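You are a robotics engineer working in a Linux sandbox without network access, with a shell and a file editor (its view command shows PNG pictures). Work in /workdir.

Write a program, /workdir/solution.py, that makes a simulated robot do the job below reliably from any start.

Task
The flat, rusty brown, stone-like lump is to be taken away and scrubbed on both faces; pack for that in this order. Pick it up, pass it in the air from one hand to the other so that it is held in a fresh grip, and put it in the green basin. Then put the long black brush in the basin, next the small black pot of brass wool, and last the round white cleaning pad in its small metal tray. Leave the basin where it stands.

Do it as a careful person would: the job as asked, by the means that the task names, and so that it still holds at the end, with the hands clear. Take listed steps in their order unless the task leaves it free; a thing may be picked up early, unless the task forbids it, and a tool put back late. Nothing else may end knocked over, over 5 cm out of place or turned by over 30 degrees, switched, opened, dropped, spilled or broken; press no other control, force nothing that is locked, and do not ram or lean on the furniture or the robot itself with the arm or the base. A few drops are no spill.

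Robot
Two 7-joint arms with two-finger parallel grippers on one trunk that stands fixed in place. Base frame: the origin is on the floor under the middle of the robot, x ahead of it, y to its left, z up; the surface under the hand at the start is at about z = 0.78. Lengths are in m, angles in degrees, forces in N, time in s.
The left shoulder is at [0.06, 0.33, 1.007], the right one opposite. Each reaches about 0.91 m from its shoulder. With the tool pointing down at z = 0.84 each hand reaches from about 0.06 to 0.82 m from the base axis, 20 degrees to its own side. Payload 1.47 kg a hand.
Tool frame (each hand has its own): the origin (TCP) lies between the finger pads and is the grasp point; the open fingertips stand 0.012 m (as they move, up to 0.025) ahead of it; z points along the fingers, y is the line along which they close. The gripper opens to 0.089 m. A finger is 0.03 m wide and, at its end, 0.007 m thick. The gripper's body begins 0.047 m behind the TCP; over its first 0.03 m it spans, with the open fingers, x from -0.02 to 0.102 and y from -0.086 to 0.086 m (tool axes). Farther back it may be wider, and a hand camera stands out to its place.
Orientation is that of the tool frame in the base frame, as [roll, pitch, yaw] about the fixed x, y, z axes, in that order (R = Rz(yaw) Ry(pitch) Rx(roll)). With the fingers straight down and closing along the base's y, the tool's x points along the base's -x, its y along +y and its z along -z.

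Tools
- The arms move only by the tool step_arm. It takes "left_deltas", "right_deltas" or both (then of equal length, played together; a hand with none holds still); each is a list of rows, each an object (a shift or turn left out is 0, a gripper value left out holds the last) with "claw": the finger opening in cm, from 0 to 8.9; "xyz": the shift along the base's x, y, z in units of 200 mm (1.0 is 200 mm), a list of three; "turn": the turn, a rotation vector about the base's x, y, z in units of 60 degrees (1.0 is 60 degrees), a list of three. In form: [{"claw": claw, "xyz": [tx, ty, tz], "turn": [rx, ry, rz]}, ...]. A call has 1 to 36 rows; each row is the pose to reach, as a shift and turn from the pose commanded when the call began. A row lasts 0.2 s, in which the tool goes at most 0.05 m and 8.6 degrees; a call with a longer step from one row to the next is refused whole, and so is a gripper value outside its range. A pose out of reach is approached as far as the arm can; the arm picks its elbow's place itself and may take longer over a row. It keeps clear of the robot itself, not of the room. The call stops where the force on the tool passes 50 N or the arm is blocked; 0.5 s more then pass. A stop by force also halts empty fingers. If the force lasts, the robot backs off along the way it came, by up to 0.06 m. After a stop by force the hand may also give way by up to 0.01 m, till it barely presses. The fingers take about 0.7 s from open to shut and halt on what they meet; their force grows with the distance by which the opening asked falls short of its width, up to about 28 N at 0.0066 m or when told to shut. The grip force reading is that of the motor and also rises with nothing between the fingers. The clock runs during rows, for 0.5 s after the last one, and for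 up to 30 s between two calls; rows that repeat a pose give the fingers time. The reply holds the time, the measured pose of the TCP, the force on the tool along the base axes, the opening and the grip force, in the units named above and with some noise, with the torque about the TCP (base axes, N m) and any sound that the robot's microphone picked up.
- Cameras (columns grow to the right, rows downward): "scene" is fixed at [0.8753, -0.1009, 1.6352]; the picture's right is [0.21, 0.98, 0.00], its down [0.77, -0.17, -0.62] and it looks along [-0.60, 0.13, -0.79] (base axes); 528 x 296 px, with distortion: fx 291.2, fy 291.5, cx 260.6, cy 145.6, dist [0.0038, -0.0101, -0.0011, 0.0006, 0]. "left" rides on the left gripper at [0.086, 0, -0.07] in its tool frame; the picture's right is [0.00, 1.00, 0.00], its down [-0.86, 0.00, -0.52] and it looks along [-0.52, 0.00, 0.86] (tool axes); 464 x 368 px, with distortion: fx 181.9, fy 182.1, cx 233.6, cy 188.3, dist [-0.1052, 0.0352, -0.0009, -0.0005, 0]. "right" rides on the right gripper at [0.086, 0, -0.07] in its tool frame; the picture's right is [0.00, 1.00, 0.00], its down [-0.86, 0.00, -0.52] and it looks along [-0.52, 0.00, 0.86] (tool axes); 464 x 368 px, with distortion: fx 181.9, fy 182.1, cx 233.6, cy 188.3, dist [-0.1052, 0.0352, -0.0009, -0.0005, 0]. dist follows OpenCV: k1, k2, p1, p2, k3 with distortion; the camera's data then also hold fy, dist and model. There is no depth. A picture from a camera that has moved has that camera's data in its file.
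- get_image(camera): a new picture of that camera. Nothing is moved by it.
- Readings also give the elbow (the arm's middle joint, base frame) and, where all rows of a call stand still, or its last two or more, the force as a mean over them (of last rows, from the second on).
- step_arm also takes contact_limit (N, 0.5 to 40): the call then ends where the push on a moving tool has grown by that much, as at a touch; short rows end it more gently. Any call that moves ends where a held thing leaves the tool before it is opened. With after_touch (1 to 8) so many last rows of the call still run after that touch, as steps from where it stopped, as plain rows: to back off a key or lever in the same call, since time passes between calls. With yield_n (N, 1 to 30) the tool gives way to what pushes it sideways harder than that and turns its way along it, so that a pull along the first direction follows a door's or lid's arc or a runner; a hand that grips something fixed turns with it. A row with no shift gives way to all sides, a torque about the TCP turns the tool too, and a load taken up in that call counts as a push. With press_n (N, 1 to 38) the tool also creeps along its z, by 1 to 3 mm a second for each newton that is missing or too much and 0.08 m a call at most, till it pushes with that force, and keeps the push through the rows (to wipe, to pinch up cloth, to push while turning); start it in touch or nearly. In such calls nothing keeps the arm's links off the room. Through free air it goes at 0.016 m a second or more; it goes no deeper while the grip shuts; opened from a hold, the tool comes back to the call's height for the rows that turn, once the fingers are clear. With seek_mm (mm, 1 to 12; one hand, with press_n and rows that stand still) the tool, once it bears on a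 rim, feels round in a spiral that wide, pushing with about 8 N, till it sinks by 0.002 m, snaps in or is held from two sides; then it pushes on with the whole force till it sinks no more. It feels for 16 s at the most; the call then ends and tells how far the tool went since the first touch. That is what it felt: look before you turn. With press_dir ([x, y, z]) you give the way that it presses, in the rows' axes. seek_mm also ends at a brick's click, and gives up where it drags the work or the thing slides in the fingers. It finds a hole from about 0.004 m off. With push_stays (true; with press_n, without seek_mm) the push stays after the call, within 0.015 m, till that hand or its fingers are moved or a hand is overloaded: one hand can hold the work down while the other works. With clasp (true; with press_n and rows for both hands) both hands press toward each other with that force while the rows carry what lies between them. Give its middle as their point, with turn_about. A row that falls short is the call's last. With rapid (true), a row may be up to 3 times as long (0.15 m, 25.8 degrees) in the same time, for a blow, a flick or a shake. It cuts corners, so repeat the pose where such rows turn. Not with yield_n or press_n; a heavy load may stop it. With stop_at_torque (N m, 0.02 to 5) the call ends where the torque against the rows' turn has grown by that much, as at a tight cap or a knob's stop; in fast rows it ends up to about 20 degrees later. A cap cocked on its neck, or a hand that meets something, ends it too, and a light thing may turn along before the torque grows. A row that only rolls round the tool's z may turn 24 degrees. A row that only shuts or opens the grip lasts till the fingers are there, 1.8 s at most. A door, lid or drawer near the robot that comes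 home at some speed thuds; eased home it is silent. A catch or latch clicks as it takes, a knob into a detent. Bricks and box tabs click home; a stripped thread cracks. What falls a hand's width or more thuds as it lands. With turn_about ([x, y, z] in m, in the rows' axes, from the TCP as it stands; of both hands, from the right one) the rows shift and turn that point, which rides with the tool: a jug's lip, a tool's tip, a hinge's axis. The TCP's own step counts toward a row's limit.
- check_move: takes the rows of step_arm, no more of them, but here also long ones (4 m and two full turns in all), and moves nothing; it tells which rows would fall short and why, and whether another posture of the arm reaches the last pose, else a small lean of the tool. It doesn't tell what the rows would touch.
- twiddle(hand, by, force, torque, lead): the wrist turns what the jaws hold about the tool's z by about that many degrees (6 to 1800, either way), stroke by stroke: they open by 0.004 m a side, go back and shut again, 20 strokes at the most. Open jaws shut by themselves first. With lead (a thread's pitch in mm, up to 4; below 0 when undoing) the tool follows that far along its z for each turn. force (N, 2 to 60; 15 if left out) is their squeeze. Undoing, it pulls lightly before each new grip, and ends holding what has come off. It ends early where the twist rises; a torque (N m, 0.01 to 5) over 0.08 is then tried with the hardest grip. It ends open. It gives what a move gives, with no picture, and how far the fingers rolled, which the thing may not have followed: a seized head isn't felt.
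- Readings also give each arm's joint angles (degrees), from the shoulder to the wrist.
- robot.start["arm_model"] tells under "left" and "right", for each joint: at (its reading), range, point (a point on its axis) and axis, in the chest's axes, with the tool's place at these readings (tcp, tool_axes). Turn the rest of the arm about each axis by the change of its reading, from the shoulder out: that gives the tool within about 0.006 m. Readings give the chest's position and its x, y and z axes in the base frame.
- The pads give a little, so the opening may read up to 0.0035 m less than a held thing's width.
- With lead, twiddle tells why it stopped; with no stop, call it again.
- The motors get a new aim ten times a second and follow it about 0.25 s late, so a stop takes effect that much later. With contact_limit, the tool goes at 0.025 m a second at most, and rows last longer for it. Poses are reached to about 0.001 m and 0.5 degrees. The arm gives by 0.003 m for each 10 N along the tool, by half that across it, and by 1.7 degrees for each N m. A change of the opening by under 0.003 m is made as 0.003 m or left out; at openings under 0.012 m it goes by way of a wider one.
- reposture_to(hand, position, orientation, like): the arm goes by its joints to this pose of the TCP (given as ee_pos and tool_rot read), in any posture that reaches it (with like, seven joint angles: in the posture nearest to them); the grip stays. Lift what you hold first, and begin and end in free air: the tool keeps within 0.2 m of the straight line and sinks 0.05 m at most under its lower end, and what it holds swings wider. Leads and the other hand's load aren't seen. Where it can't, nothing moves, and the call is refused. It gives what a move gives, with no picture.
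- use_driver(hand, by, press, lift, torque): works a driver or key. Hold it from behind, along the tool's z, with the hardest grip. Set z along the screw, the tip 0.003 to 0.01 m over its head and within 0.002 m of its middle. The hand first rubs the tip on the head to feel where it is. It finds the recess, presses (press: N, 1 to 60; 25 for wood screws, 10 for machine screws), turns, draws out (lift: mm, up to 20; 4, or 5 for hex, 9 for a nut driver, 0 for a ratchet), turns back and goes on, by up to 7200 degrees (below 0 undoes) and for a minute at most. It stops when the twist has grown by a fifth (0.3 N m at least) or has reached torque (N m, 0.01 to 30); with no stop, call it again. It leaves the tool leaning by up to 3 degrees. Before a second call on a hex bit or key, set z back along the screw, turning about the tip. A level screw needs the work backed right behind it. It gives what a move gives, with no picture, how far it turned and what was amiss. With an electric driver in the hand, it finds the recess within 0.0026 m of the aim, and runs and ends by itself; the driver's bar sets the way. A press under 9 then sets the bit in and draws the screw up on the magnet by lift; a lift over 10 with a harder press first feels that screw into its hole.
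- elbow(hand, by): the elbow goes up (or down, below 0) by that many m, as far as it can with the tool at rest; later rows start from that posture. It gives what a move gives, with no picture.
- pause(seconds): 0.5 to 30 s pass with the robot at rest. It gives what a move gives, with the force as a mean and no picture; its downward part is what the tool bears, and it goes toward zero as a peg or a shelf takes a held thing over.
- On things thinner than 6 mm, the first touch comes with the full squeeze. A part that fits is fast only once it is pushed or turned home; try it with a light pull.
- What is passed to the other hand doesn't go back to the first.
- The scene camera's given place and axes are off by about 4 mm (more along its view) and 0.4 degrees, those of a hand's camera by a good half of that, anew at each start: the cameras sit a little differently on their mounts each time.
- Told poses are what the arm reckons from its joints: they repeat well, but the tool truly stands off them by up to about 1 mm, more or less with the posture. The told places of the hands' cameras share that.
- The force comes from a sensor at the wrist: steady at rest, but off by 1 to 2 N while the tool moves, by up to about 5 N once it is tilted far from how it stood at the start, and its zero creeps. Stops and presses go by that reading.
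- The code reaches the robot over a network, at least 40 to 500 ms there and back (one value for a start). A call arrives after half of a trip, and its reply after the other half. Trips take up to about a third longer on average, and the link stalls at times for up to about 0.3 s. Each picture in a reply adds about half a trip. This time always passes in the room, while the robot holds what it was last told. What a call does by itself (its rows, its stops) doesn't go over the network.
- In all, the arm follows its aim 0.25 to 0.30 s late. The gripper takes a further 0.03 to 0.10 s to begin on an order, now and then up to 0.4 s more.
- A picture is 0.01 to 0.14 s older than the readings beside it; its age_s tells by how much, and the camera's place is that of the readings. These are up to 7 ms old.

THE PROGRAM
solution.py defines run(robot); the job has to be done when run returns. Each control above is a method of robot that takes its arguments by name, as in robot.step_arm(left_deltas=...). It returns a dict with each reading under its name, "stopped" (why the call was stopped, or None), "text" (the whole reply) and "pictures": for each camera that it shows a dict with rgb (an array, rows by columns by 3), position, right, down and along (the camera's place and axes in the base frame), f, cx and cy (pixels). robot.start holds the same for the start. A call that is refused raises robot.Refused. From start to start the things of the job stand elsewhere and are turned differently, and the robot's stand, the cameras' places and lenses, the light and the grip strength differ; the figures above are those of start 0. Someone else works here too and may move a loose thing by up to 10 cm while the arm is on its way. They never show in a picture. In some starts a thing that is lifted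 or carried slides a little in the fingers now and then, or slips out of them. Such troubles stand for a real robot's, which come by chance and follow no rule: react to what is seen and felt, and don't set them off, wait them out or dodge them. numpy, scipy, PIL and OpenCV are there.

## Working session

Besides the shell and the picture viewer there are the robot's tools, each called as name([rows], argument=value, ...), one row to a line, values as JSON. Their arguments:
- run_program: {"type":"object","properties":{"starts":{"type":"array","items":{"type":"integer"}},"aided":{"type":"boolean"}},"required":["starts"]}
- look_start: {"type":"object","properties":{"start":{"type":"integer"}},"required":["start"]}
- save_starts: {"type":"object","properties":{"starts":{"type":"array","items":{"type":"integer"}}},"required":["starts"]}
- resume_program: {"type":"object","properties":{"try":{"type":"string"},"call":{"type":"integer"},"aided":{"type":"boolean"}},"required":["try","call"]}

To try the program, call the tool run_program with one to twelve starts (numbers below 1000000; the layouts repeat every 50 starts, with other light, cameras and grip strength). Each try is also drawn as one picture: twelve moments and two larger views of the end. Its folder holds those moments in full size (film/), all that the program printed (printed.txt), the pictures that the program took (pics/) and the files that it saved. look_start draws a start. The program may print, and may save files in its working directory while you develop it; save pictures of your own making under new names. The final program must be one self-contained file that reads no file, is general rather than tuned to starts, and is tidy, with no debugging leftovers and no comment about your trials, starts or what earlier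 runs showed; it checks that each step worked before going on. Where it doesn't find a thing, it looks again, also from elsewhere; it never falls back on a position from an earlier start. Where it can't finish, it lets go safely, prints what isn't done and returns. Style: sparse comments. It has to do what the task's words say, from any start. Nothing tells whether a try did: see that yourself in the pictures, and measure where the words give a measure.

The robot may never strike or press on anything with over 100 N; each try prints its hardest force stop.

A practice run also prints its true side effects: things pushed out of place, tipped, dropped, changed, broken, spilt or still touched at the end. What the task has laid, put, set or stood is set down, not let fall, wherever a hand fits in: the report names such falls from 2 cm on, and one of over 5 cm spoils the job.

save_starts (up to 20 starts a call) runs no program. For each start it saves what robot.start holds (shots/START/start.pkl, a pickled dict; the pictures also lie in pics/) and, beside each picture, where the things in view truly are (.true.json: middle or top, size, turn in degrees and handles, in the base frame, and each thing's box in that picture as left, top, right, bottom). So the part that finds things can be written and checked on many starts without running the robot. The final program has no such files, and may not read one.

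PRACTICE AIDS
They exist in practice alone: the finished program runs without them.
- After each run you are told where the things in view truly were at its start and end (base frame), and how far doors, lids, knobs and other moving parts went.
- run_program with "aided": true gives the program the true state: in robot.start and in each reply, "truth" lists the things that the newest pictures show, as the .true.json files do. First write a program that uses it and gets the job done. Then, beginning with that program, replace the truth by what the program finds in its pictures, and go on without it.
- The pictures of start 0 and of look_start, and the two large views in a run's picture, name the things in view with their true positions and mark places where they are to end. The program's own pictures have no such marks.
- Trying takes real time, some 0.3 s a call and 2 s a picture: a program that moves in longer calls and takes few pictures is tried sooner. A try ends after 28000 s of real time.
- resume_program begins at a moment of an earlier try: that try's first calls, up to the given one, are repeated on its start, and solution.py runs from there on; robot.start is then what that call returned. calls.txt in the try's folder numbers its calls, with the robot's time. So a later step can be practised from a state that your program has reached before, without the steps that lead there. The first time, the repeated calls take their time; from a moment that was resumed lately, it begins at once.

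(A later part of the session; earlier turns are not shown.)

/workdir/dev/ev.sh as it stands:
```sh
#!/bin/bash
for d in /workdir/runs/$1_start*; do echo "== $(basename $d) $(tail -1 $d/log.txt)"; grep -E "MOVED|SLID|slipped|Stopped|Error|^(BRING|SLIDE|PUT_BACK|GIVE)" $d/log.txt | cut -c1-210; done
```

run_program(starts=[550,553,555,558,559,560,561,562,563,564], aided=true)

```text
start 550: the program ran to its end; ended at 281 s after 131 calls; force stops 0; side effects: none; picture: runs/058_start550/film.png
truly, at the start (base frame, m): rusty scrap iron lump middle [0.309, -0.211, 0.792], turned -61.0 degrees; basin top [0.34, 0.13, 0.784], turned 90.0 degrees; flux brush middle [0.62, -0.015, 0.789], turned 94.0 degrees; brass wool tip cleaner middle [0.54, 0.13, 0.795], turned 90.0 degrees; alcohol pad middle [0.616, 0.123, 0.787], turned 86.0 degrees; basin middle [0.34, 0.13, 0.833], turned 90.0 degrees; soldering station middle [0.544, 0.38, 0.83], turned 90.0 degrees; soldering iron middle [0.573, 0.23, 0.825], turned -180.0 degrees; soldering iron stand middle [0.58, 0.23, 0.807], turned 90.0 degrees; soldering station switch middle [0.611, 0.344, 0.814], turned to -12.0 degrees (shut -12.0, open 12.0); lid middle [0.52, -0.07, 0.798], turned 90.0 degrees; insulating tape middle [0.5, -0.165, 0.789], turned 90.0 degrees; temperature dial middle [0.619, 0.398, 0.813], turned to 0.0 degrees (shut 0.0, open 270.0); rosin tin middle [0.52, -0.07, 0.79], turned 90.0 degrees; solder reel middle [0.566, 0.027, 0.794], turned 70.0 degrees; tube neck board middle [0.535, -0.281, 0.789], turned 90.0 degrees
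truly, at the end (base frame, m): rusty scrap iron lump middle [0.41, 0.103, 0.796], turned -131.0 degrees; basin top [0.341, 0.129, 0.784], turned 101.0 degrees; flux brush middle [0.29, 0.132, 0.793], turned 84.0 degrees; brass wool tip cleaner middle [0.34, 0.177, 0.799], turned 74.0 degrees; alcohol pad middle [0.335, 0.088, 0.791], turned 80.0 degrees; cross screwdriver middle [0.23, -0.45, 0.795], turned 90.0 degrees; soldering station plug middle [0.52, 0.653, 0.88], turned 0.0 degrees; soldering station middle [0.544, 0.38, 0.83], turned 90.0 degrees; soldering station cord middle [0.514, 0.56, 0.794]; anode cap middle [0.545, -0.445, 0.787], turned 90.0 degrees; temperature dial middle [0.619, 0.398, 0.813], turned to 0.0 degrees (shut 0.0, open 270.0); tube neck board middle [0.535, -0.281, 0.789], turned 90.0 degrees; soldering station switch middle [0.611, 0.344, 0.814], turned to -12.0 degrees (shut -12.0, open 12.0); basin middle [0.341, 0.129, 0.833], turned 101.0 degrees
truly, parts that move: soldering station switch turns from -12 (shut) to 12 (open) degrees: -12 at the start, -12 to -12 on the way, -12 at the end; temperature dial turns from 0 (shut) to 270 (open) degrees: 0 at the start, 0 to 0 on the way, 0 at the end
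forced release at 0.1
the rusty lump slipped from the left hand; fetching it again
the basin was pushed 6.3 cm aside; drawing it back
All four things are in the basin.
cpu 12 s pics 29 calls 131

start 553: the program ran to its end; ended at 328 s after 133 calls; force stops 0; side effects: rosin tin was pushed out of place; picture: runs/058_start553/film.png
truly, at the start (base frame, m): rusty scrap iron lump middle [0.295, -0.236, 0.792], turned 25.0 degrees; basin top [0.34, 0.13, 0.784], turned 90.0 degrees; flux brush middle [0.62, -0.015, 0.789], turned 94.0 degrees; brass wool tip cleaner middle [0.54, 0.13, 0.795], turned 90.0 degrees; alcohol pad middle [0.642, 0.141, 0.787], turned -15.0 degrees; basin middle [0.34, 0.13, 0.833], turned 90.0 degrees; soldering iron middle [0.573, 0.23, 0.825], turned -180.0 degrees; insulating tape middle [0.5, -0.165, 0.789], turned 90.0 degrees; lid middle [0.52, -0.07, 0.798], turned 90.0 degrees; soldering station middle [0.544, 0.38, 0.83], turned 90.0 degrees; solder reel middle [0.566, 0.028, 0.794], turned 70.0 degrees; soldering iron stand middle [0.58, 0.23, 0.807], turned 90.0 degrees; rosin tin middle [0.52, -0.07, 0.79], turned 90.0 degrees; tube neck board middle [0.535, -0.281, 0.789], turned 90.0 degrees
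truly, at the end (base frame, m): rusty scrap iron lump middle [0.375, 0.069, 0.796], turned -153.0 degrees; basin top [0.336, 0.128, 0.784], turned 110.0 degrees; flux brush middle [0.287, 0.123, 0.793], turned 94.0 degrees; brass wool tip cleaner middle [0.335, 0.176, 0.799], turned 33.0 degrees; alcohol pad middle [0.389, 0.144, 0.791], turned -31.0 degrees; cross screwdriver middle [0.23, -0.45, 0.795], turned 90.0 degrees; soldering station plug middle [0.52, 0.653, 0.88], turned 0.0 degrees; soldering station middle [0.544, 0.38, 0.83], turned 90.0 degrees; soldering station cord middle [0.514, 0.56, 0.794]; anode cap middle [0.545, -0.445, 0.787], turned 90.0 degrees; degaussing lead middle [0.599, -0.556, 0.8]; tube screw middle [0.571, -0.682, 0.837], turned 99.0 degrees; temperature dial middle [0.618, 0.398, 0.813], turned to 0.0 degrees (shut 0.0, open 270.0); tube neck board middle [0.535, -0.281, 0.789], turned 90.0 degrees; soldering station switch middle [0.611, 0.344, 0.814], turned to -12.0 degrees (shut -12.0, open 12.0); basin middle [0.336, 0.128, 0.833], turned 110.0 degrees
truly, parts that move: temperature dial turns from 0 (shut) to 270 (open) degrees: 0 at the start, 0 to 0 on the way, 0 at the end; soldering station switch turns from -12 (shut) to 12 (open) degrees: -12 at the start, -12 to -12 on the way, -12 at the end
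forced release at 0.14
the rusty lump slipped from the left hand; fetching it again
the basin was pushed 16.2 cm aside; drawing it back
All four things are in the basin.
cpu 12 s pics 30 calls 133

start 555: the program ran to its end; ended at 302 s after 132 calls; force stops 0; side effects: none; picture: runs/058_start555/film.png
truly, at the start (base frame, m): rusty scrap iron lump middle [0.337, -0.314, 0.792], turned 149.0 degrees; basin top [0.34, 0.13, 0.784], turned 90.0 degrees; flux brush middle [0.333, -0.141, 0.789], turned -171.0 degrees; brass wool tip cleaner middle [0.54, 0.13, 0.795], turned 90.0 degrees; alcohol pad middle [0.655, 0.133, 0.787], turned -164.0 degrees; insulating tape middle [0.5, -0.165, 0.789], turned 90.0 degrees; basin middle [0.34, 0.13, 0.833], turned 90.0 degrees; lid middle [0.52, -0.07, 0.798], turned 90.0 degrees; rosin tin middle [0.52, -0.07, 0.79], turned 90.0 degrees; tube neck board middle [0.535, -0.281, 0.789], turned 90.0 degrees; solder reel middle [0.566, 0.028, 0.794], turned 70.0 degrees; soldering iron middle [0.573, 0.23, 0.825], turned -180.0 degrees; soldering station middle [0.544, 0.38, 0.83], turned 90.0 degrees; soldering iron stand middle [0.58, 0.23, 0.807], turned 90.0 degrees; thick cable offcut middle [0.678, -0.142, 0.784]
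truly, at the end (base frame, m): rusty scrap iron lump middle [0.363, 0.07, 0.796], turned 8.0 degrees; basin top [0.342, 0.128, 0.784], turned 94.0 degrees; flux brush middle [0.29, 0.131, 0.793], turned 84.0 degrees; brass wool tip cleaner middle [0.339, 0.177, 0.799], turned 84.0 degrees; alcohol pad middle [0.413, 0.139, 0.791], turned 70.0 degrees; cross screwdriver middle [0.23, -0.45, 0.795], turned 90.0 degrees; soldering station plug middle [0.52, 0.653, 0.88], turned 0.0 degrees; soldering station middle [0.544, 0.38, 0.83], turned 90.0 degrees; soldering station cord middle [0.514, 0.56, 0.794]; anode cap middle [0.545, -0.445, 0.787], turned 90.0 degrees; temperature dial middle [0.618, 0.398, 0.813], turned to 0.0 degrees (shut 0.0, open 270.0); tube neck board middle [0.535, -0.281, 0.789], turned 90.0 degrees; soldering station switch middle [0.611, 0.344, 0.814], turned to -12.0 degrees (shut -12.0, open 12.0); basin middle [0.342, 0.128, 0.833], turned 94.0 degrees
truly, parts that move: temperature dial turns from 0 (shut) to 270 (open) degrees: 0 at the start, 0 to 0 on the way, 0 at the end; soldering station switch turns from -12 (shut) to 12 (open) degrees: -12 at the start, -12 to -12 on the way, -12 at the end
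forced release at 0.06
the rusty lump slipped from the left hand; fetching it again
the basin was pushed 2.3 cm aside; drawing it back
All four things are in the basin.
cpu 13 s pics 29 calls 132

start 558: the program ran to its end; ended at 304 s after 130 calls; force stops 0; side effects: none; picture: runs/058_start558/film.png
truly, at the start (base frame, m): rusty scrap iron lump middle [0.316, -0.242, 0.792], turned -24.0 degrees; basin top [0.34, 0.18, 0.784], turned 90.0 degrees; flux brush middle [0.62, 0.035, 0.789], turned 94.0 degrees; brass wool tip cleaner middle [0.54, 0.18, 0.795], turned 90.0 degrees; alcohol pad middle [0.663, 0.184, 0.787], turned -69.0 degrees; basin middle [0.34, 0.18, 0.833], turned 90.0 degrees; insulating tape middle [0.5, -0.115, 0.789], turned 90.0 degrees; lid middle [0.52, -0.02, 0.798], turned 90.0 degrees; rosin tin middle [0.52, -0.02, 0.79], turned 90.0 degrees; tube neck board middle [0.535, -0.231, 0.789], turned 90.0 degrees
truly, at the end (base frame, m): rusty scrap iron lump middle [0.414, 0.162, 0.796], turned -122.0 degrees; basin top [0.343, 0.176, 0.784], turned 99.0 degrees; flux brush middle [0.291, 0.175, 0.793], turned 91.0 degrees; brass wool tip cleaner middle [0.341, 0.225, 0.799], turned 40.0 degrees; alcohol pad middle [0.341, 0.14, 0.791], turned -68.0 degrees; cross screwdriver middle [0.23, -0.4, 0.795], turned 90.0 degrees; soldering station middle [0.544, 0.43, 0.83], turned 90.0 degrees; soldering station plug middle [0.52, 0.703, 0.88], turned 0.0 degrees; soldering station cord middle [0.514, 0.61, 0.794]; anode cap middle [0.545, -0.395, 0.787], turned 90.0 degrees; basin middle [0.343, 0.176, 0.833], turned 99.0 degrees; temperature dial middle [0.619, 0.448, 0.813], turned to 0.0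 degrees (shut 0.0, open 270.0); soldering station switch middle [0.611, 0.394, 0.814], turned to -12.0 degrees (shut -12.0, open 12.0); soldering iron middle [0.573, 0.28, 0.825], turned -180.0 degrees; tube neck board middle [0.535, -0.231, 0.789], turned 90.0 degrees
truly, parts that move: temperature dial turns from 0 (shut) to 270 (open) degrees: 0 at the start, 0 to 0 on the way, 0 at the end; soldering station switch turns from -12 (shut) to 12 (open) degrees: -12 at the start, -12 to -12 on the way, -12 at the end
forced release at 0.1
the rusty lump slipped from the left hand; fetching it again
the basin was pushed 4.0 cm aside; drawing it back
All four things are in the basin.
cpu 12 s pics 29 calls 130

start 559: the program ran to its end; ended at 364 s after 162 calls; force stops 0; side effects: none; picture: runs/058_start559/film.png
truly, at the start (base frame, m): rusty scrap iron lump middle [0.245, -0.182, 0.792], turned -9.0 degrees; basin top [0.34, 0.08, 0.784], turned 90.0 degrees; flux brush middle [0.629, -0.038, 0.789], turned 91.0 degrees; brass wool tip cleaner middle [0.643, 0.089, 0.795], turned 179.0 degrees; alcohol pad middle [0.831, 0.081, 0.787], turned 19.0 degrees; basin middle [0.34, 0.08, 0.833], turned 90.0 degrees; soldering iron middle [0.573, 0.18, 0.825], turned -180.0 degrees; soldering station middle [0.544, 0.33, 0.83], turned 90.0 degrees; lid middle [0.52, -0.12, 0.798], turned 90.0 degrees; soldering iron stand middle [0.58, 0.18, 0.807], turned 90.0 degrees; rosin tin middle [0.52, -0.12, 0.79], turned 90.0 degrees; insulating tape middle [0.5, -0.215, 0.789], turned 90.0 degrees; solder reel middle [0.566, -0.023, 0.794], turned 70.0 degrees; soldering station switch middle [0.611, 0.294, 0.814], turned to -12.0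 degrees (shut -12.0, open 12.0); temperature dial middle [0.619, 0.348, 0.813], turned to 0.0 degrees (shut 0.0, open 270.0)
truly, at the end (base frame, m): rusty scrap iron lump middle [0.291, 0.046, 0.796], turned -115.0 degrees; basin top [0.337, 0.076, 0.784], turned 101.0 degrees; flux brush middle [0.339, 0.072, 0.793], turned 88.0 degrees; brass wool tip cleaner middle [0.396, 0.1, 0.799], turned 71.0 degrees; alcohol pad middle [0.389, 0.031, 0.791], turned -13.0 degrees; soldering station plug middle [0.52, 0.603, 0.88], turned 0.0 degrees; cross screwdriver middle [0.23, -0.5, 0.795], turned 90.0 degrees; soldering station cord middle [0.514, 0.51, 0.794]; soldering station middle [0.544, 0.33, 0.83], turned 90.0 degrees; anode cap middle [0.545, -0.495, 0.787], turned 90.0 degrees; tube neck board middle [0.535, -0.331, 0.789], turned 90.0 degrees; degaussing lead middle [0.599, -0.606, 0.8]; temperature dial middle [0.619, 0.348, 0.813], turned to 0.0 degrees (shut 0.0, open 270.0); insulating tape middle [0.5, -0.215, 0.789], turned 90.0 degrees; bench power supply plug middle [0.68, 0.603, 0.88], turned 0.0 degrees; soldering station switch middle [0.611, 0.294, 0.814], turned to -12.0 degrees (shut -12.0, open 12.0)
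truly, parts that move: soldering station switch turns from -12 (shut) to 12 (open) degrees: -12 at the start, -12 to -12 on the way, -12 at the end; temperature dial turns from 0 (shut) to 270 (open) degrees: 0 at the start, 0 to 0 on the way, 0 at the end; lighter lever slides from 0 (shut) to 3 (open) mm: -0 at the start, -0 to -0 on the way, -0 at the end
the rusty lump slipped from the right hand; fetching it again
forced release at 0.14
the rusty lump slipped from the left hand; fetching it again
the basin was pushed 9.7 cm aside; drawing it back
All four things are in the basin.
cpu 16 s pics 35 calls 162

start 560: the program ran to its end; ended at 386 s after 159 calls; force stops 0; side effects: none; picture: runs/058_start560/film.png
truly, at the start (base frame, m): rusty scrap iron lump middle [0.374, -0.065, 0.792], turned -87.0 degrees; basin top [0.34, 0.18, 0.784], turned 90.0 degrees; flux brush middle [0.62, 0.035, 0.789], turned 94.0 degrees; brass wool tip cleaner middle [0.54, 0.18, 0.795], turned 90.0 degrees; alcohol pad middle [0.625, 0.19, 0.787], turned 90.0 degrees; basin middle [0.34, 0.18, 0.833], turned 90.0 degrees; insulating tape middle [0.5, -0.115, 0.789], turned 90.0 degrees; lid middle [0.52, -0.02, 0.798], turned 90.0 degrees; rosin tin middle [0.52, -0.02, 0.79], turned 90.0 degrees; tube neck board middle [0.535, -0.231, 0.789], turned 90.0 degrees; solder reel middle [0.566, 0.078, 0.794], turned 70.0 degrees; soldering station middle [0.544, 0.43, 0.83], turned 90.0 degrees; soldering iron middle [0.573, 0.28, 0.825], turned -180.0 degrees
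truly, at the end (base frame, m): rusty scrap iron lump middle [0.378, 0.193, 0.796], turned 146.0 degrees; basin top [0.342, 0.181, 0.784], turned 88.0 degrees; flux brush middle [0.289, 0.181, 0.793], turned 92.0 degrees; brass wool tip cleaner middle [0.333, 0.128, 0.799], turned 145.0 degrees; alcohol pad middle [0.337, 0.258, 0.791], turned 62.0 degrees; cross screwdriver middle [0.23, -0.4, 0.795], turned 90.0 degrees; soldering station middle [0.544, 0.43, 0.83], turned 90.0 degrees; soldering station plug middle [0.52, 0.703, 0.88], turned 0.0 degrees; soldering station cord middle [0.514, 0.61, 0.794]; anode cap middle [0.545, -0.395, 0.787], turned 90.0 degrees; tube screw middle [0.571, -0.632, 0.837], turned 99.0 degrees; basin middle [0.342, 0.181, 0.833], turned 88.0 degrees; degaussing lead middle [0.599, -0.506, 0.8]; temperature dial middle [0.618, 0.448, 0.813], turned to 0.0 degrees (shut 0.0, open 270.0); soldering station switch middle [0.611, 0.394, 0.814], turned to -12.0 degrees (shut -12.0, open 12.0); soldering iron middle [0.573, 0.28, 0.825], turned -180.0 degrees
truly, parts that move: temperature dial turns from 0 (shut) to 270 (open) degrees: 0 at the start, 0 to 0 on the way, 0 at the end; soldering station switch turns from -12 (shut) to 12 (open) degrees: -12 at the start, -12 to -12 on the way, -12 at the end
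forced release at 0.06
the rusty lump slipped from the left hand; fetching it again
the basin was pushed 3.2 cm aside; drawing it back
All four things are in the basin.
cpu 15 s pics 35 calls 159

start 561: the program ran to its end; ended at 360 s after 135 calls; force stops 0; side effects: none; picture: runs/058_start561/film.png
truly, at the start (base frame, m): rusty scrap iron lump middle [0.428, -0.343, 0.792], turned 67.0 degrees; basin top [0.34, 0.13, 0.784], turned 90.0 degrees; flux brush middle [0.62, -0.015, 0.789], turned 94.0 degrees; brass wool tip cleaner middle [0.54, 0.13, 0.795], turned 90.0 degrees; alcohol pad middle [0.832, 0.157, 0.787], turned -54.0 degrees; insulating tape middle [0.5, -0.165, 0.789], turned 90.0 degrees; lid middle [0.52, -0.07, 0.798], turned 90.0 degrees; rosin tin middle [0.52, -0.07, 0.79], turned 90.0 degrees; basin middle [0.34, 0.13, 0.833], turned 90.0 degrees; tube neck board middle [0.535, -0.281, 0.789], turned 90.0 degrees; soldering iron middle [0.573, 0.23, 0.825], turned -180.0 degrees; soldering station middle [0.544, 0.38, 0.83], turned 90.0 degrees; solder reel middle [0.566, 0.028, 0.794], turned 70.0 degrees; soldering iron stand middle [0.58, 0.23, 0.807], turned 90.0 degrees
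truly, at the end (base frame, m): rusty scrap iron lump middle [0.342, 0.134, 0.796], turned 16.0 degrees; basin top [0.34, 0.128, 0.784], turned 90.0 degrees; flux brush middle [0.285, 0.119, 0.793], turned -86.0 degrees; brass wool tip cleaner middle [0.348, 0.062, 0.799], turned 135.0 degrees; alcohol pad middle [0.411, 0.116, 0.791], turned -60.0 degrees; cross screwdriver middle [0.23, -0.45, 0.795], turned 90.0 degrees; soldering station plug middle [0.52, 0.653, 0.88], turned 0.0 degrees; soldering station middle [0.544, 0.38, 0.83], turned 90.0 degrees; soldering station cord middle [0.514, 0.56, 0.794]; anode cap middle [0.545, -0.445, 0.787], turned 90.0 degrees; temperature dial middle [0.618, 0.398, 0.813], turned to 0.0 degrees (shut 0.0, open 270.0); tube neck board middle [0.535, -0.281, 0.789], turned 90.0 degrees; basin middle [0.34, 0.128, 0.833], turned 90.0 degrees
truly, parts that move: temperature dial turns from 0 (shut) to 270 (open) degrees: 0 at the start, 0 to 0 on the way, 0 at the end; soldering station switch turns from -12 (shut) to 12 (open) degrees: -12 at the start, -12 to -12 on the way, -12 at the end
forced release at 0.06
the rusty lump slipped from the left hand; fetching it again
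All four things are in the basin.
cpu 14 s pics 29 calls 135

start 562: the program ran to its end; ended at 305 s after 133 calls; force stops 0; side effects: none; picture: runs/058_start562/film.png
truly, at the start (base frame, m): rusty scrap iron lump middle [0.359, -0.138, 0.792], turned 159.0 degrees; basin top [0.34, 0.18, 0.784], turned 90.0 degrees; flux brush middle [0.62, 0.035, 0.789], turned 94.0 degrees; brass wool tip cleaner middle [0.54, 0.18, 0.795], turned 90.0 degrees; alcohol pad middle [0.625, 0.19, 0.787], turned 90.0 degrees; basin middle [0.34, 0.18, 0.833], turned 90.0 degrees; lid middle [0.52, -0.02, 0.798], turned 90.0 degrees; insulating tape middle [0.5, -0.115, 0.789], turned 90.0 degrees; rosin tin middle [0.52, -0.02, 0.79], turned 90.0 degrees; tube neck board middle [0.535, -0.231, 0.789], turned 90.0 degrees; solder reel middle [0.566, 0.078, 0.794], turned 70.0 degrees; soldering iron middle [0.573, 0.28, 0.825], turned -180.0 degrees
truly, at the end (base frame, m): rusty scrap iron lump middle [0.331, 0.178, 0.796], turned 23.0 degrees; basin top [0.342, 0.172, 0.784], turned 89.0 degrees; flux brush middle [0.383, 0.151, 0.793], turned -109.0 degrees; brass wool tip cleaner middle [0.396, 0.219, 0.804], turned -20.0 degrees; alcohol pad middle [0.306, 0.11, 0.791], turned -159.0 degrees; cross screwdriver middle [0.23, -0.4, 0.795], turned 90.0 degrees; soldering station middle [0.544, 0.43, 0.83], turned 90.0 degrees; soldering station plug middle [0.52, 0.703, 0.88], turned 0.0 degrees; soldering station cord middle [0.514, 0.61, 0.794]; anode cap middle [0.545, -0.395, 0.787], turned 90.0 degrees; basin middle [0.342, 0.172, 0.833], turned 89.0 degrees; temperature dial middle [0.618, 0.448, 0.813], turned to 0.0 degrees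 (shut 0.0, open 270.0); soldering station switch middle [0.611, 0.394, 0.814], turned to -12.0 degrees (shut -12.0, open 12.0); soldering iron middle [0.573, 0.28, 0.825], turned -180.0 degrees; tube neck board middle [0.535, -0.231, 0.789], turned 90.0 degrees
truly, parts that move: temperature dial turns from 0 (shut) to 270 (open) degrees: 0 at the start, 0 to 0 on the way, 0 at the end; soldering station switch turns from -12 (shut) to 12 (open) degrees: -12 at the start, -12 to -12 on the way, -12 at the end; lighter lever slides from 0 (shut) to 3 (open) mm: -0 at the start, -0 to -0 on the way, -0 at the end
forced release at 0.03
the rusty lump slipped from the left hand; fetching it again
All four things are in the basin.
cpu 13 s pics 29 calls 133

start 563: the program ran to its end; ended at 377 s after 145 calls; force stops 0; side effects: none; picture: runs/058_start563/film.png
truly, at the start (base frame, m): rusty scrap iron lump middle [0.394, -0.311, 0.792], turned -145.0 degrees; basin top [0.34, 0.13, 0.784], turned 90.0 degrees; flux brush middle [0.657, -0.11, 0.789], turned -174.0 degrees; brass wool tip cleaner middle [0.54, 0.13, 0.795], turned 90.0 degrees; alcohol pad middle [0.636, 0.128, 0.787], turned 9.0 degrees; basin middle [0.34, 0.13, 0.833], turned 90.0 degrees; insulating tape middle [0.5, -0.165, 0.789], turned 90.0 degrees; lid middle [0.52, -0.07, 0.798], turned 90.0 degrees; rosin tin middle [0.52, -0.07, 0.79], turned 90.0 degrees; soldering iron middle [0.573, 0.23, 0.825], turned -180.0 degrees; tube neck board middle [0.535, -0.281, 0.789], turned 90.0 degrees; solder reel middle [0.566, 0.027, 0.794], turned 70.0 degrees; soldering iron stand middle [0.58, 0.23, 0.807], turned 90.0 degrees; soldering station middle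 [0.544, 0.38, 0.83], turned 90.0 degrees
truly, at the end (base frame, m): rusty scrap iron lump middle [0.336, 0.143, 0.796], turned -164.0 degrees; basin top [0.341, 0.13, 0.784], turned 88.0 degrees; flux brush middle [0.286, 0.115, 0.793], turned -72.0 degrees; brass wool tip cleaner middle [0.362, 0.069, 0.799], turned 145.0 degrees; alcohol pad middle [0.412, 0.126, 0.791], turned -126.0 degrees; cross screwdriver middle [0.23, -0.45, 0.795], turned 90.0 degrees; soldering station plug middle [0.52, 0.653, 0.88], turned 0.0 degrees; soldering station middle [0.544, 0.38, 0.83], turned 90.0 degrees; soldering station cord middle [0.514, 0.56, 0.794]; anode cap middle [0.545, -0.445, 0.787], turned 90.0 degrees; temperature dial middle [0.619, 0.398, 0.813], turned to 0.0 degrees (shut 0.0, open 270.0); tube neck board middle [0.535, -0.281, 0.789], turned 90.0 degrees; soldering station switch middle [0.611, 0.344, 0.814], turned to -12.0 degrees (shut -12.0, open 12.0); basin middle [0.341, 0.13, 0.833], turned 88.0 degrees
truly, parts that move: temperature dial turns from 0 (shut) to 270 (open) degrees: 0 at the start, 0 to 0 on the way, 0 at the end; soldering station switch turns from -12 (shut) to 12 (open) degrees: -12 at the start, -12 to -12 on the way, -12 at the end; lighter lever slides from 0 (shut) to 3 (open) mm: -0 at the start, -0 to -0 on the way, -0 at the end
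forced release at 0.03
the rusty lump slipped from the left hand; fetching it again
the basin was pushed 1.3 cm aside; drawing it back
All four things are in the basin.
cpu 13 s pics 30 calls 145

start 564: the program ran to its end; ended at 315 s after 144 calls; force stops 0; side effects: none; picture: runs/058_start564/film.png
truly, at the start (base frame, m): rusty scrap iron lump middle [0.295, -0.17, 0.792], turned -28.0 degrees; basin top [0.34, 0.13, 0.784], turned 90.0 degrees; flux brush middle [0.62, -0.015, 0.789], turned 94.0 degrees; brass wool tip cleaner middle [0.54, 0.13, 0.795], turned 90.0 degrees; alcohol pad middle [0.624, 0.123, 0.787], turned 24.0 degrees; basin middle [0.34, 0.13, 0.833], turned 90.0 degrees; soldering station middle [0.544, 0.38, 0.83], turned 90.0 degrees; soldering iron middle [0.573, 0.23, 0.825], turned -180.0 degrees; soldering iron stand middle [0.58, 0.23, 0.807], turned 90.0 degrees; lid middle [0.52, -0.07, 0.798], turned 90.0 degrees; insulating tape middle [0.5, -0.165, 0.789], turned 90.0 degrees; solder reel middle [0.566, 0.027, 0.794], turned 70.0 degrees; rosin tin middle [0.52, -0.07, 0.79], turned 90.0 degrees
truly, at the end (base frame, m): rusty scrap iron lump middle [0.349, 0.044, 0.796], turned -126.0 degrees; basin top [0.346, 0.112, 0.784], turned 91.0 degrees; flux brush middle [0.296, 0.116, 0.793], turned 83.0 degrees; brass wool tip cleaner middle [0.344, 0.162, 0.799], turned 73.0 degrees; alcohol pad middle [0.395, 0.113, 0.791], turned -13.0 degrees; cross screwdriver middle [0.23, -0.45, 0.795], turned 90.0 degrees; soldering station middle [0.544, 0.38, 0.83], turned 90.0 degrees; soldering station cord middle [0.514, 0.56, 0.794]; anode cap middle [0.545, -0.445, 0.787], turned 90.0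 degrees; degaussing lead middle [0.599, -0.556, 0.8]; tube neck board middle [0.535, -0.281, 0.789], turned 90.0 degrees
truly, parts that move: soldering station switch turns from -12 (shut) to 12 (open) degrees: -12 at the start, -12 to -12 on the way, -12 at the end; lighter lever slides from 0 (shut) to 3 (open) mm: -0 at the start, -0 to -0 on the way, -0 at the end; temperature dial turns from 0 (shut) to 270 (open) degrees: 0 at the start, 0 to 0 on the way, 0 at the end
forced release at 0.03
the basin was pushed 1.8 cm aside; drawing it back
All four things are in the basin.
cpu 12 s pics 30 calls 144
```

```bash
cd /workdir; cp dev/final_v2.py solution.py; cd dev; ./ev.sh 058 | grep -v "wire\|battery\|SLID" | cut -c1-140
```

```text
== 058_start550 cpu 12 s pics 29 calls 131
  MOVED call 38 basin [0.34, 0.13, 0.833] -> [0.393, 0.094, 0.833] d 0.064 yaw 90.0 -> 101.0 tilt 0
the rusty lump slipped from the left hand; fetching it again
  MOVED call 51 rusty scrap iron lump [0.461, 0.069, 0.796] -> [0.41, 0.103, 0.796] d 0.061 yaw -131.0 -> -131.0 tilt 180
  MOVED call 51 basin [0.393, 0.094, 0.833] -> [0.341, 0.129, 0.833] d 0.063 yaw 101.0 -> 101.0 tilt 0
== 058_start553 cpu 12 s pics 30 calls 133
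  MOVED call 39 basin [0.34, 0.13, 0.833] -> [0.41, -0.017, 0.833] d 0.163 yaw 90.0 -> 113.0 tilt 0
  MOVED call 39 lid [0.52, -0.07, 0.798] -> [0.562, -0.103, 0.798] d 0.053 yaw 90.0 -> 127.0 tilt 0
  MOVED call 39 rosin tin [0.52, -0.07, 0.79] -> [0.562, -0.103, 0.79] d 0.053 yaw 90.0 -> 127.0 tilt 0
the rusty lump slipped from the left hand; fetching it again
  MOVED call 52 rusty scrap iron lump [0.452, -0.073, 0.796] -> [0.418, -0.012, 0.796] d 0.070 yaw -150.0 -> -151.0 tilt 180
  MOVED call 52 basin [0.41, -0.017, 0.833] -> [0.378, 0.045, 0.833] d 0.070 yaw 113.0 -> 111.0 tilt 0
  MOVED call 53 rusty scrap iron lump [0.418, -0.012, 0.796] -> [0.375, 0.068, 0.796] d 0.091 yaw -151.0 -> -153.0 tilt 180
  MOVED call 53 basin [0.378, 0.045, 0.833] -> [0.336, 0.128, 0.833] d 0.093 yaw 111.0 -> 110.0 tilt 0
== 058_start555 cpu 13 s pics 29 calls 132
  MOVED call 38 basin [0.34, 0.13, 0.833] -> [0.348, 0.107, 0.833] d 0.024 yaw 90.0 -> 94.0 tilt 0
the rusty lump slipped from the left hand; fetching it again
  MOVED call 49 rusty scrap iron lump [0.369, 0.049, 0.796] -> [0.363, 0.07, 0.796] d 0.022 yaw 8.0 -> 8.0 tilt 180
  MOVED call 49 basin [0.348, 0.107, 0.833] -> [0.342, 0.128, 0.833] d 0.022 yaw 94.0 -> 94.0 tilt 0
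== 058_start558 cpu 12 s pics 29 calls 130
  MOVED call 38 basin [0.34, 0.18, 0.833] -> [0.378, 0.168, 0.833] d 0.040 yaw 90.0 -> 101.0 tilt 0
the rusty lump slipped from the left hand; fetching it again
  MOVED call 51 rusty scrap iron lump [0.449, 0.156, 0.796] -> [0.414, 0.162, 0.796] d 0.036 yaw -121.0 -> -122.0 tilt 180
  MOVED call 51 basin [0.378, 0.168, 0.833] -> [0.343, 0.176, 0.833] d 0.036 yaw 101.0 -> 99.0 tilt 0
== 058_start559 cpu 16 s pics 35 calls 162
the rusty lump slipped from the right hand; fetching it again
  MOVED call 56 basin [0.34, 0.08, 0.833] -> [0.382, -0.007, 0.833] d 0.097 yaw 90.0 -> 105.0 tilt 0
the rusty lump slipped from the left hand; fetching it again
  MOVED call 68 rusty scrap iron lump [0.414, -0.044, 0.796] -> [0.367, 0.035, 0.796] d 0.092 yaw -152.0 -> -156.0 tilt 180
  MOVED call 68 basin [0.382, -0.007, 0.833] -> [0.337, 0.076, 0.833] d 0.094 yaw 105.0 -> 101.0 tilt 0
== 058_start560 cpu 15 s pics 35 calls 159
  MOVED call 38 basin [0.34, 0.18, 0.833] -> [0.335, 0.147, 0.833] d 0.033 yaw 90.0 -> 88.0 tilt 0
the rusty lump slipped from the left hand; fetching it again
  MOVED call 51 rusty scrap iron lump [0.326, 0.083, 0.796] -> [0.333, 0.115, 0.796] d 0.033 yaw -87.0 -> -87.0 tilt 0
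  MOVED call 51 basin [0.335, 0.147, 0.833] -> [0.342, 0.181, 0.833] d 0.035 yaw 88.0 -> 88.0 tilt 0
  MOVED call 108 brass wool tip cleaner [0.54, 0.18, 0.795] -> [0.553, 0.153, 0.795] d 0.030 yaw 90.0 -> 91.0 tilt 0
== 058_start561 cpu 14 s pics 29 calls 135
the rusty lump slipped from the left hand; fetching it again
== 058_start562 cpu 13 s pics 29 calls 133
the rusty lump slipped from the left hand; fetching it again
== 058_start563 cpu 13 s pics 30 calls 145
  MOVED call 41 basin [0.34, 0.125, 0.833] -> [0.343, 0.119, 0.833] d 0.007 yaw 89.0 -> 88.0 tilt 0
the rusty lump slipped from the left hand; fetching it again
  MOVED call 50 rusty scrap iron lump [0.346, 0.054, 0.796] -> [0.344, 0.065, 0.796] d 0.011 yaw 13.0 -> 14.0 tilt 0
  MOVED call 50 basin [0.343, 0.119, 0.833] -> [0.341, 0.13, 0.833] d 0.011 yaw 88.0 -> 88.0 tilt 0
== 058_start564 cpu 12 s pics 30 calls 144
  MOVED call 11 rusty scrap iron lump [0.295, -0.17, 0.792] -> [0.268, -0.233, 0.792] d 0.069 yaw -28.0 -> -24.0 tilt 0
  MOVED call 46 basin [0.34, 0.13, 0.833] -> [0.34, 0.123, 0.833] d 0.007 yaw 90.0 -> 90.0 tilt 0
  MOVED call 53 basin [0.34, 0.12, 0.833] -> [0.34, 0.112, 0.833] d 0.008 yaw 90.0 -> 90.0 tilt 0
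  MOVED call 60 basin [0.34, 0.112, 0.833] -> [0.341, 0.105, 0.833] d 0.007 yaw 90.0 -> 91.0 tilt 0
  MOVED call 61 basin [0.341, 0.105, 0.833] -> [0.343, 0.095, 0.833] d 0.010 yaw 91.0 -> 91.0 tilt 0
  MOVED call 70 rusty scrap iron lump [0.347, 0.027, 0.796] -> [0.349, 0.044, 0.796] d 0.017 yaw -126.0 -> -126.0 tilt 0
  MOVED call 70 basin [0.343, 0.095, 0.833] -> [0.346, 0.112, 0.833] d 0.017 yaw 91.0 -> 91.0 tilt 0
```

```bash
cd /workdir/dev; ls; wc -l p?_*.py; cat build.py; cat seg.sh; cat ev.sh
```

```text
bak1
bak10
bak11
bak2
bak3
bak4
bak5
bak6
bak7
bak8
bak9
base0.py
basins.pkl
brushc.pkl
brushviews.pkl
build.py
common.py
cyc.py
data.py
diag1.py
diag2.py
diag3.py
diag4.py
ed.py
ev.sh
exp1.py
fell.py
final_v1.py
final_v2.py
fl.sh
forced.py
forced_full.py
grip.py
inlog.py
kin.py
multi.py
o1.txt
o2.txt
old_core.py
old_p4.py
p1_core.py
p2_vision.py
p3_motion.py
p4_job.py
prog.py
proof.py
reachmap.py
rec.py
seg.sh
t1.py
t10.py
t11.py
t12.py
t13.py
t14.py
t15.py
t16.py
t17.py
t18.py
t19.py
t2.py
t20.py
t21.py
t22.py
t23.py
t24.py
t3.py
t4.py
t5.py
t6.py
t7.py
t8.py
t9.py
t_cal.py
t_layout.py
t_shape.py
v1.py
v2.py
wrap.py
x_drop.py
x_fall.py
x_flat.py
x_head.py
x_slant.py
  333 p1_core.py
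  480 p2_vision.py
  222 p3_motion.py
  549 p4_job.py
 1584 total
import sys
s=''.join(open(f'/workdir/dev/{p}.py').read() for p in ('p1_core','p2_vision','p3_motion','p4_job'))
open('/workdir/dev/prog.py','w').write(s)
if 'final' not in sys.argv: s+=open('/workdir/dev/wrap.py').read()+f'_USE_TRUTH = {sys.argv[1:]}\n'
open('/workdir/solution.py','w').write(s)
#!/bin/bash
# seg.sh RUN FROMCALL TOCALL
awk -v a=$2 -v b=$3 '{ if (match($0,/^  \[[0-9]+ /)) c=substr($0,4,RLENGTH-4)+0; if (c>=a && c<=b) print }' /workdir/runs/$1/log.txt | sed -E 's/ q \[[^]]*\]//; s/\.0([],])/\1/g; s/ err \[[^]]*\] [0-9.]+//' | cut -c1-${4:-190}
#!/bin/bash
for d in /workdir/runs/$1_start*; do echo "== $(basename $d) $(tail -1 $d/log.txt)"; grep -E "MOVED|SLID|slipped|Stopped|Error|^(BRING|SLIDE|PUT_BACK|GIVE)" $d/log.txt | cut -c1-210; done
```

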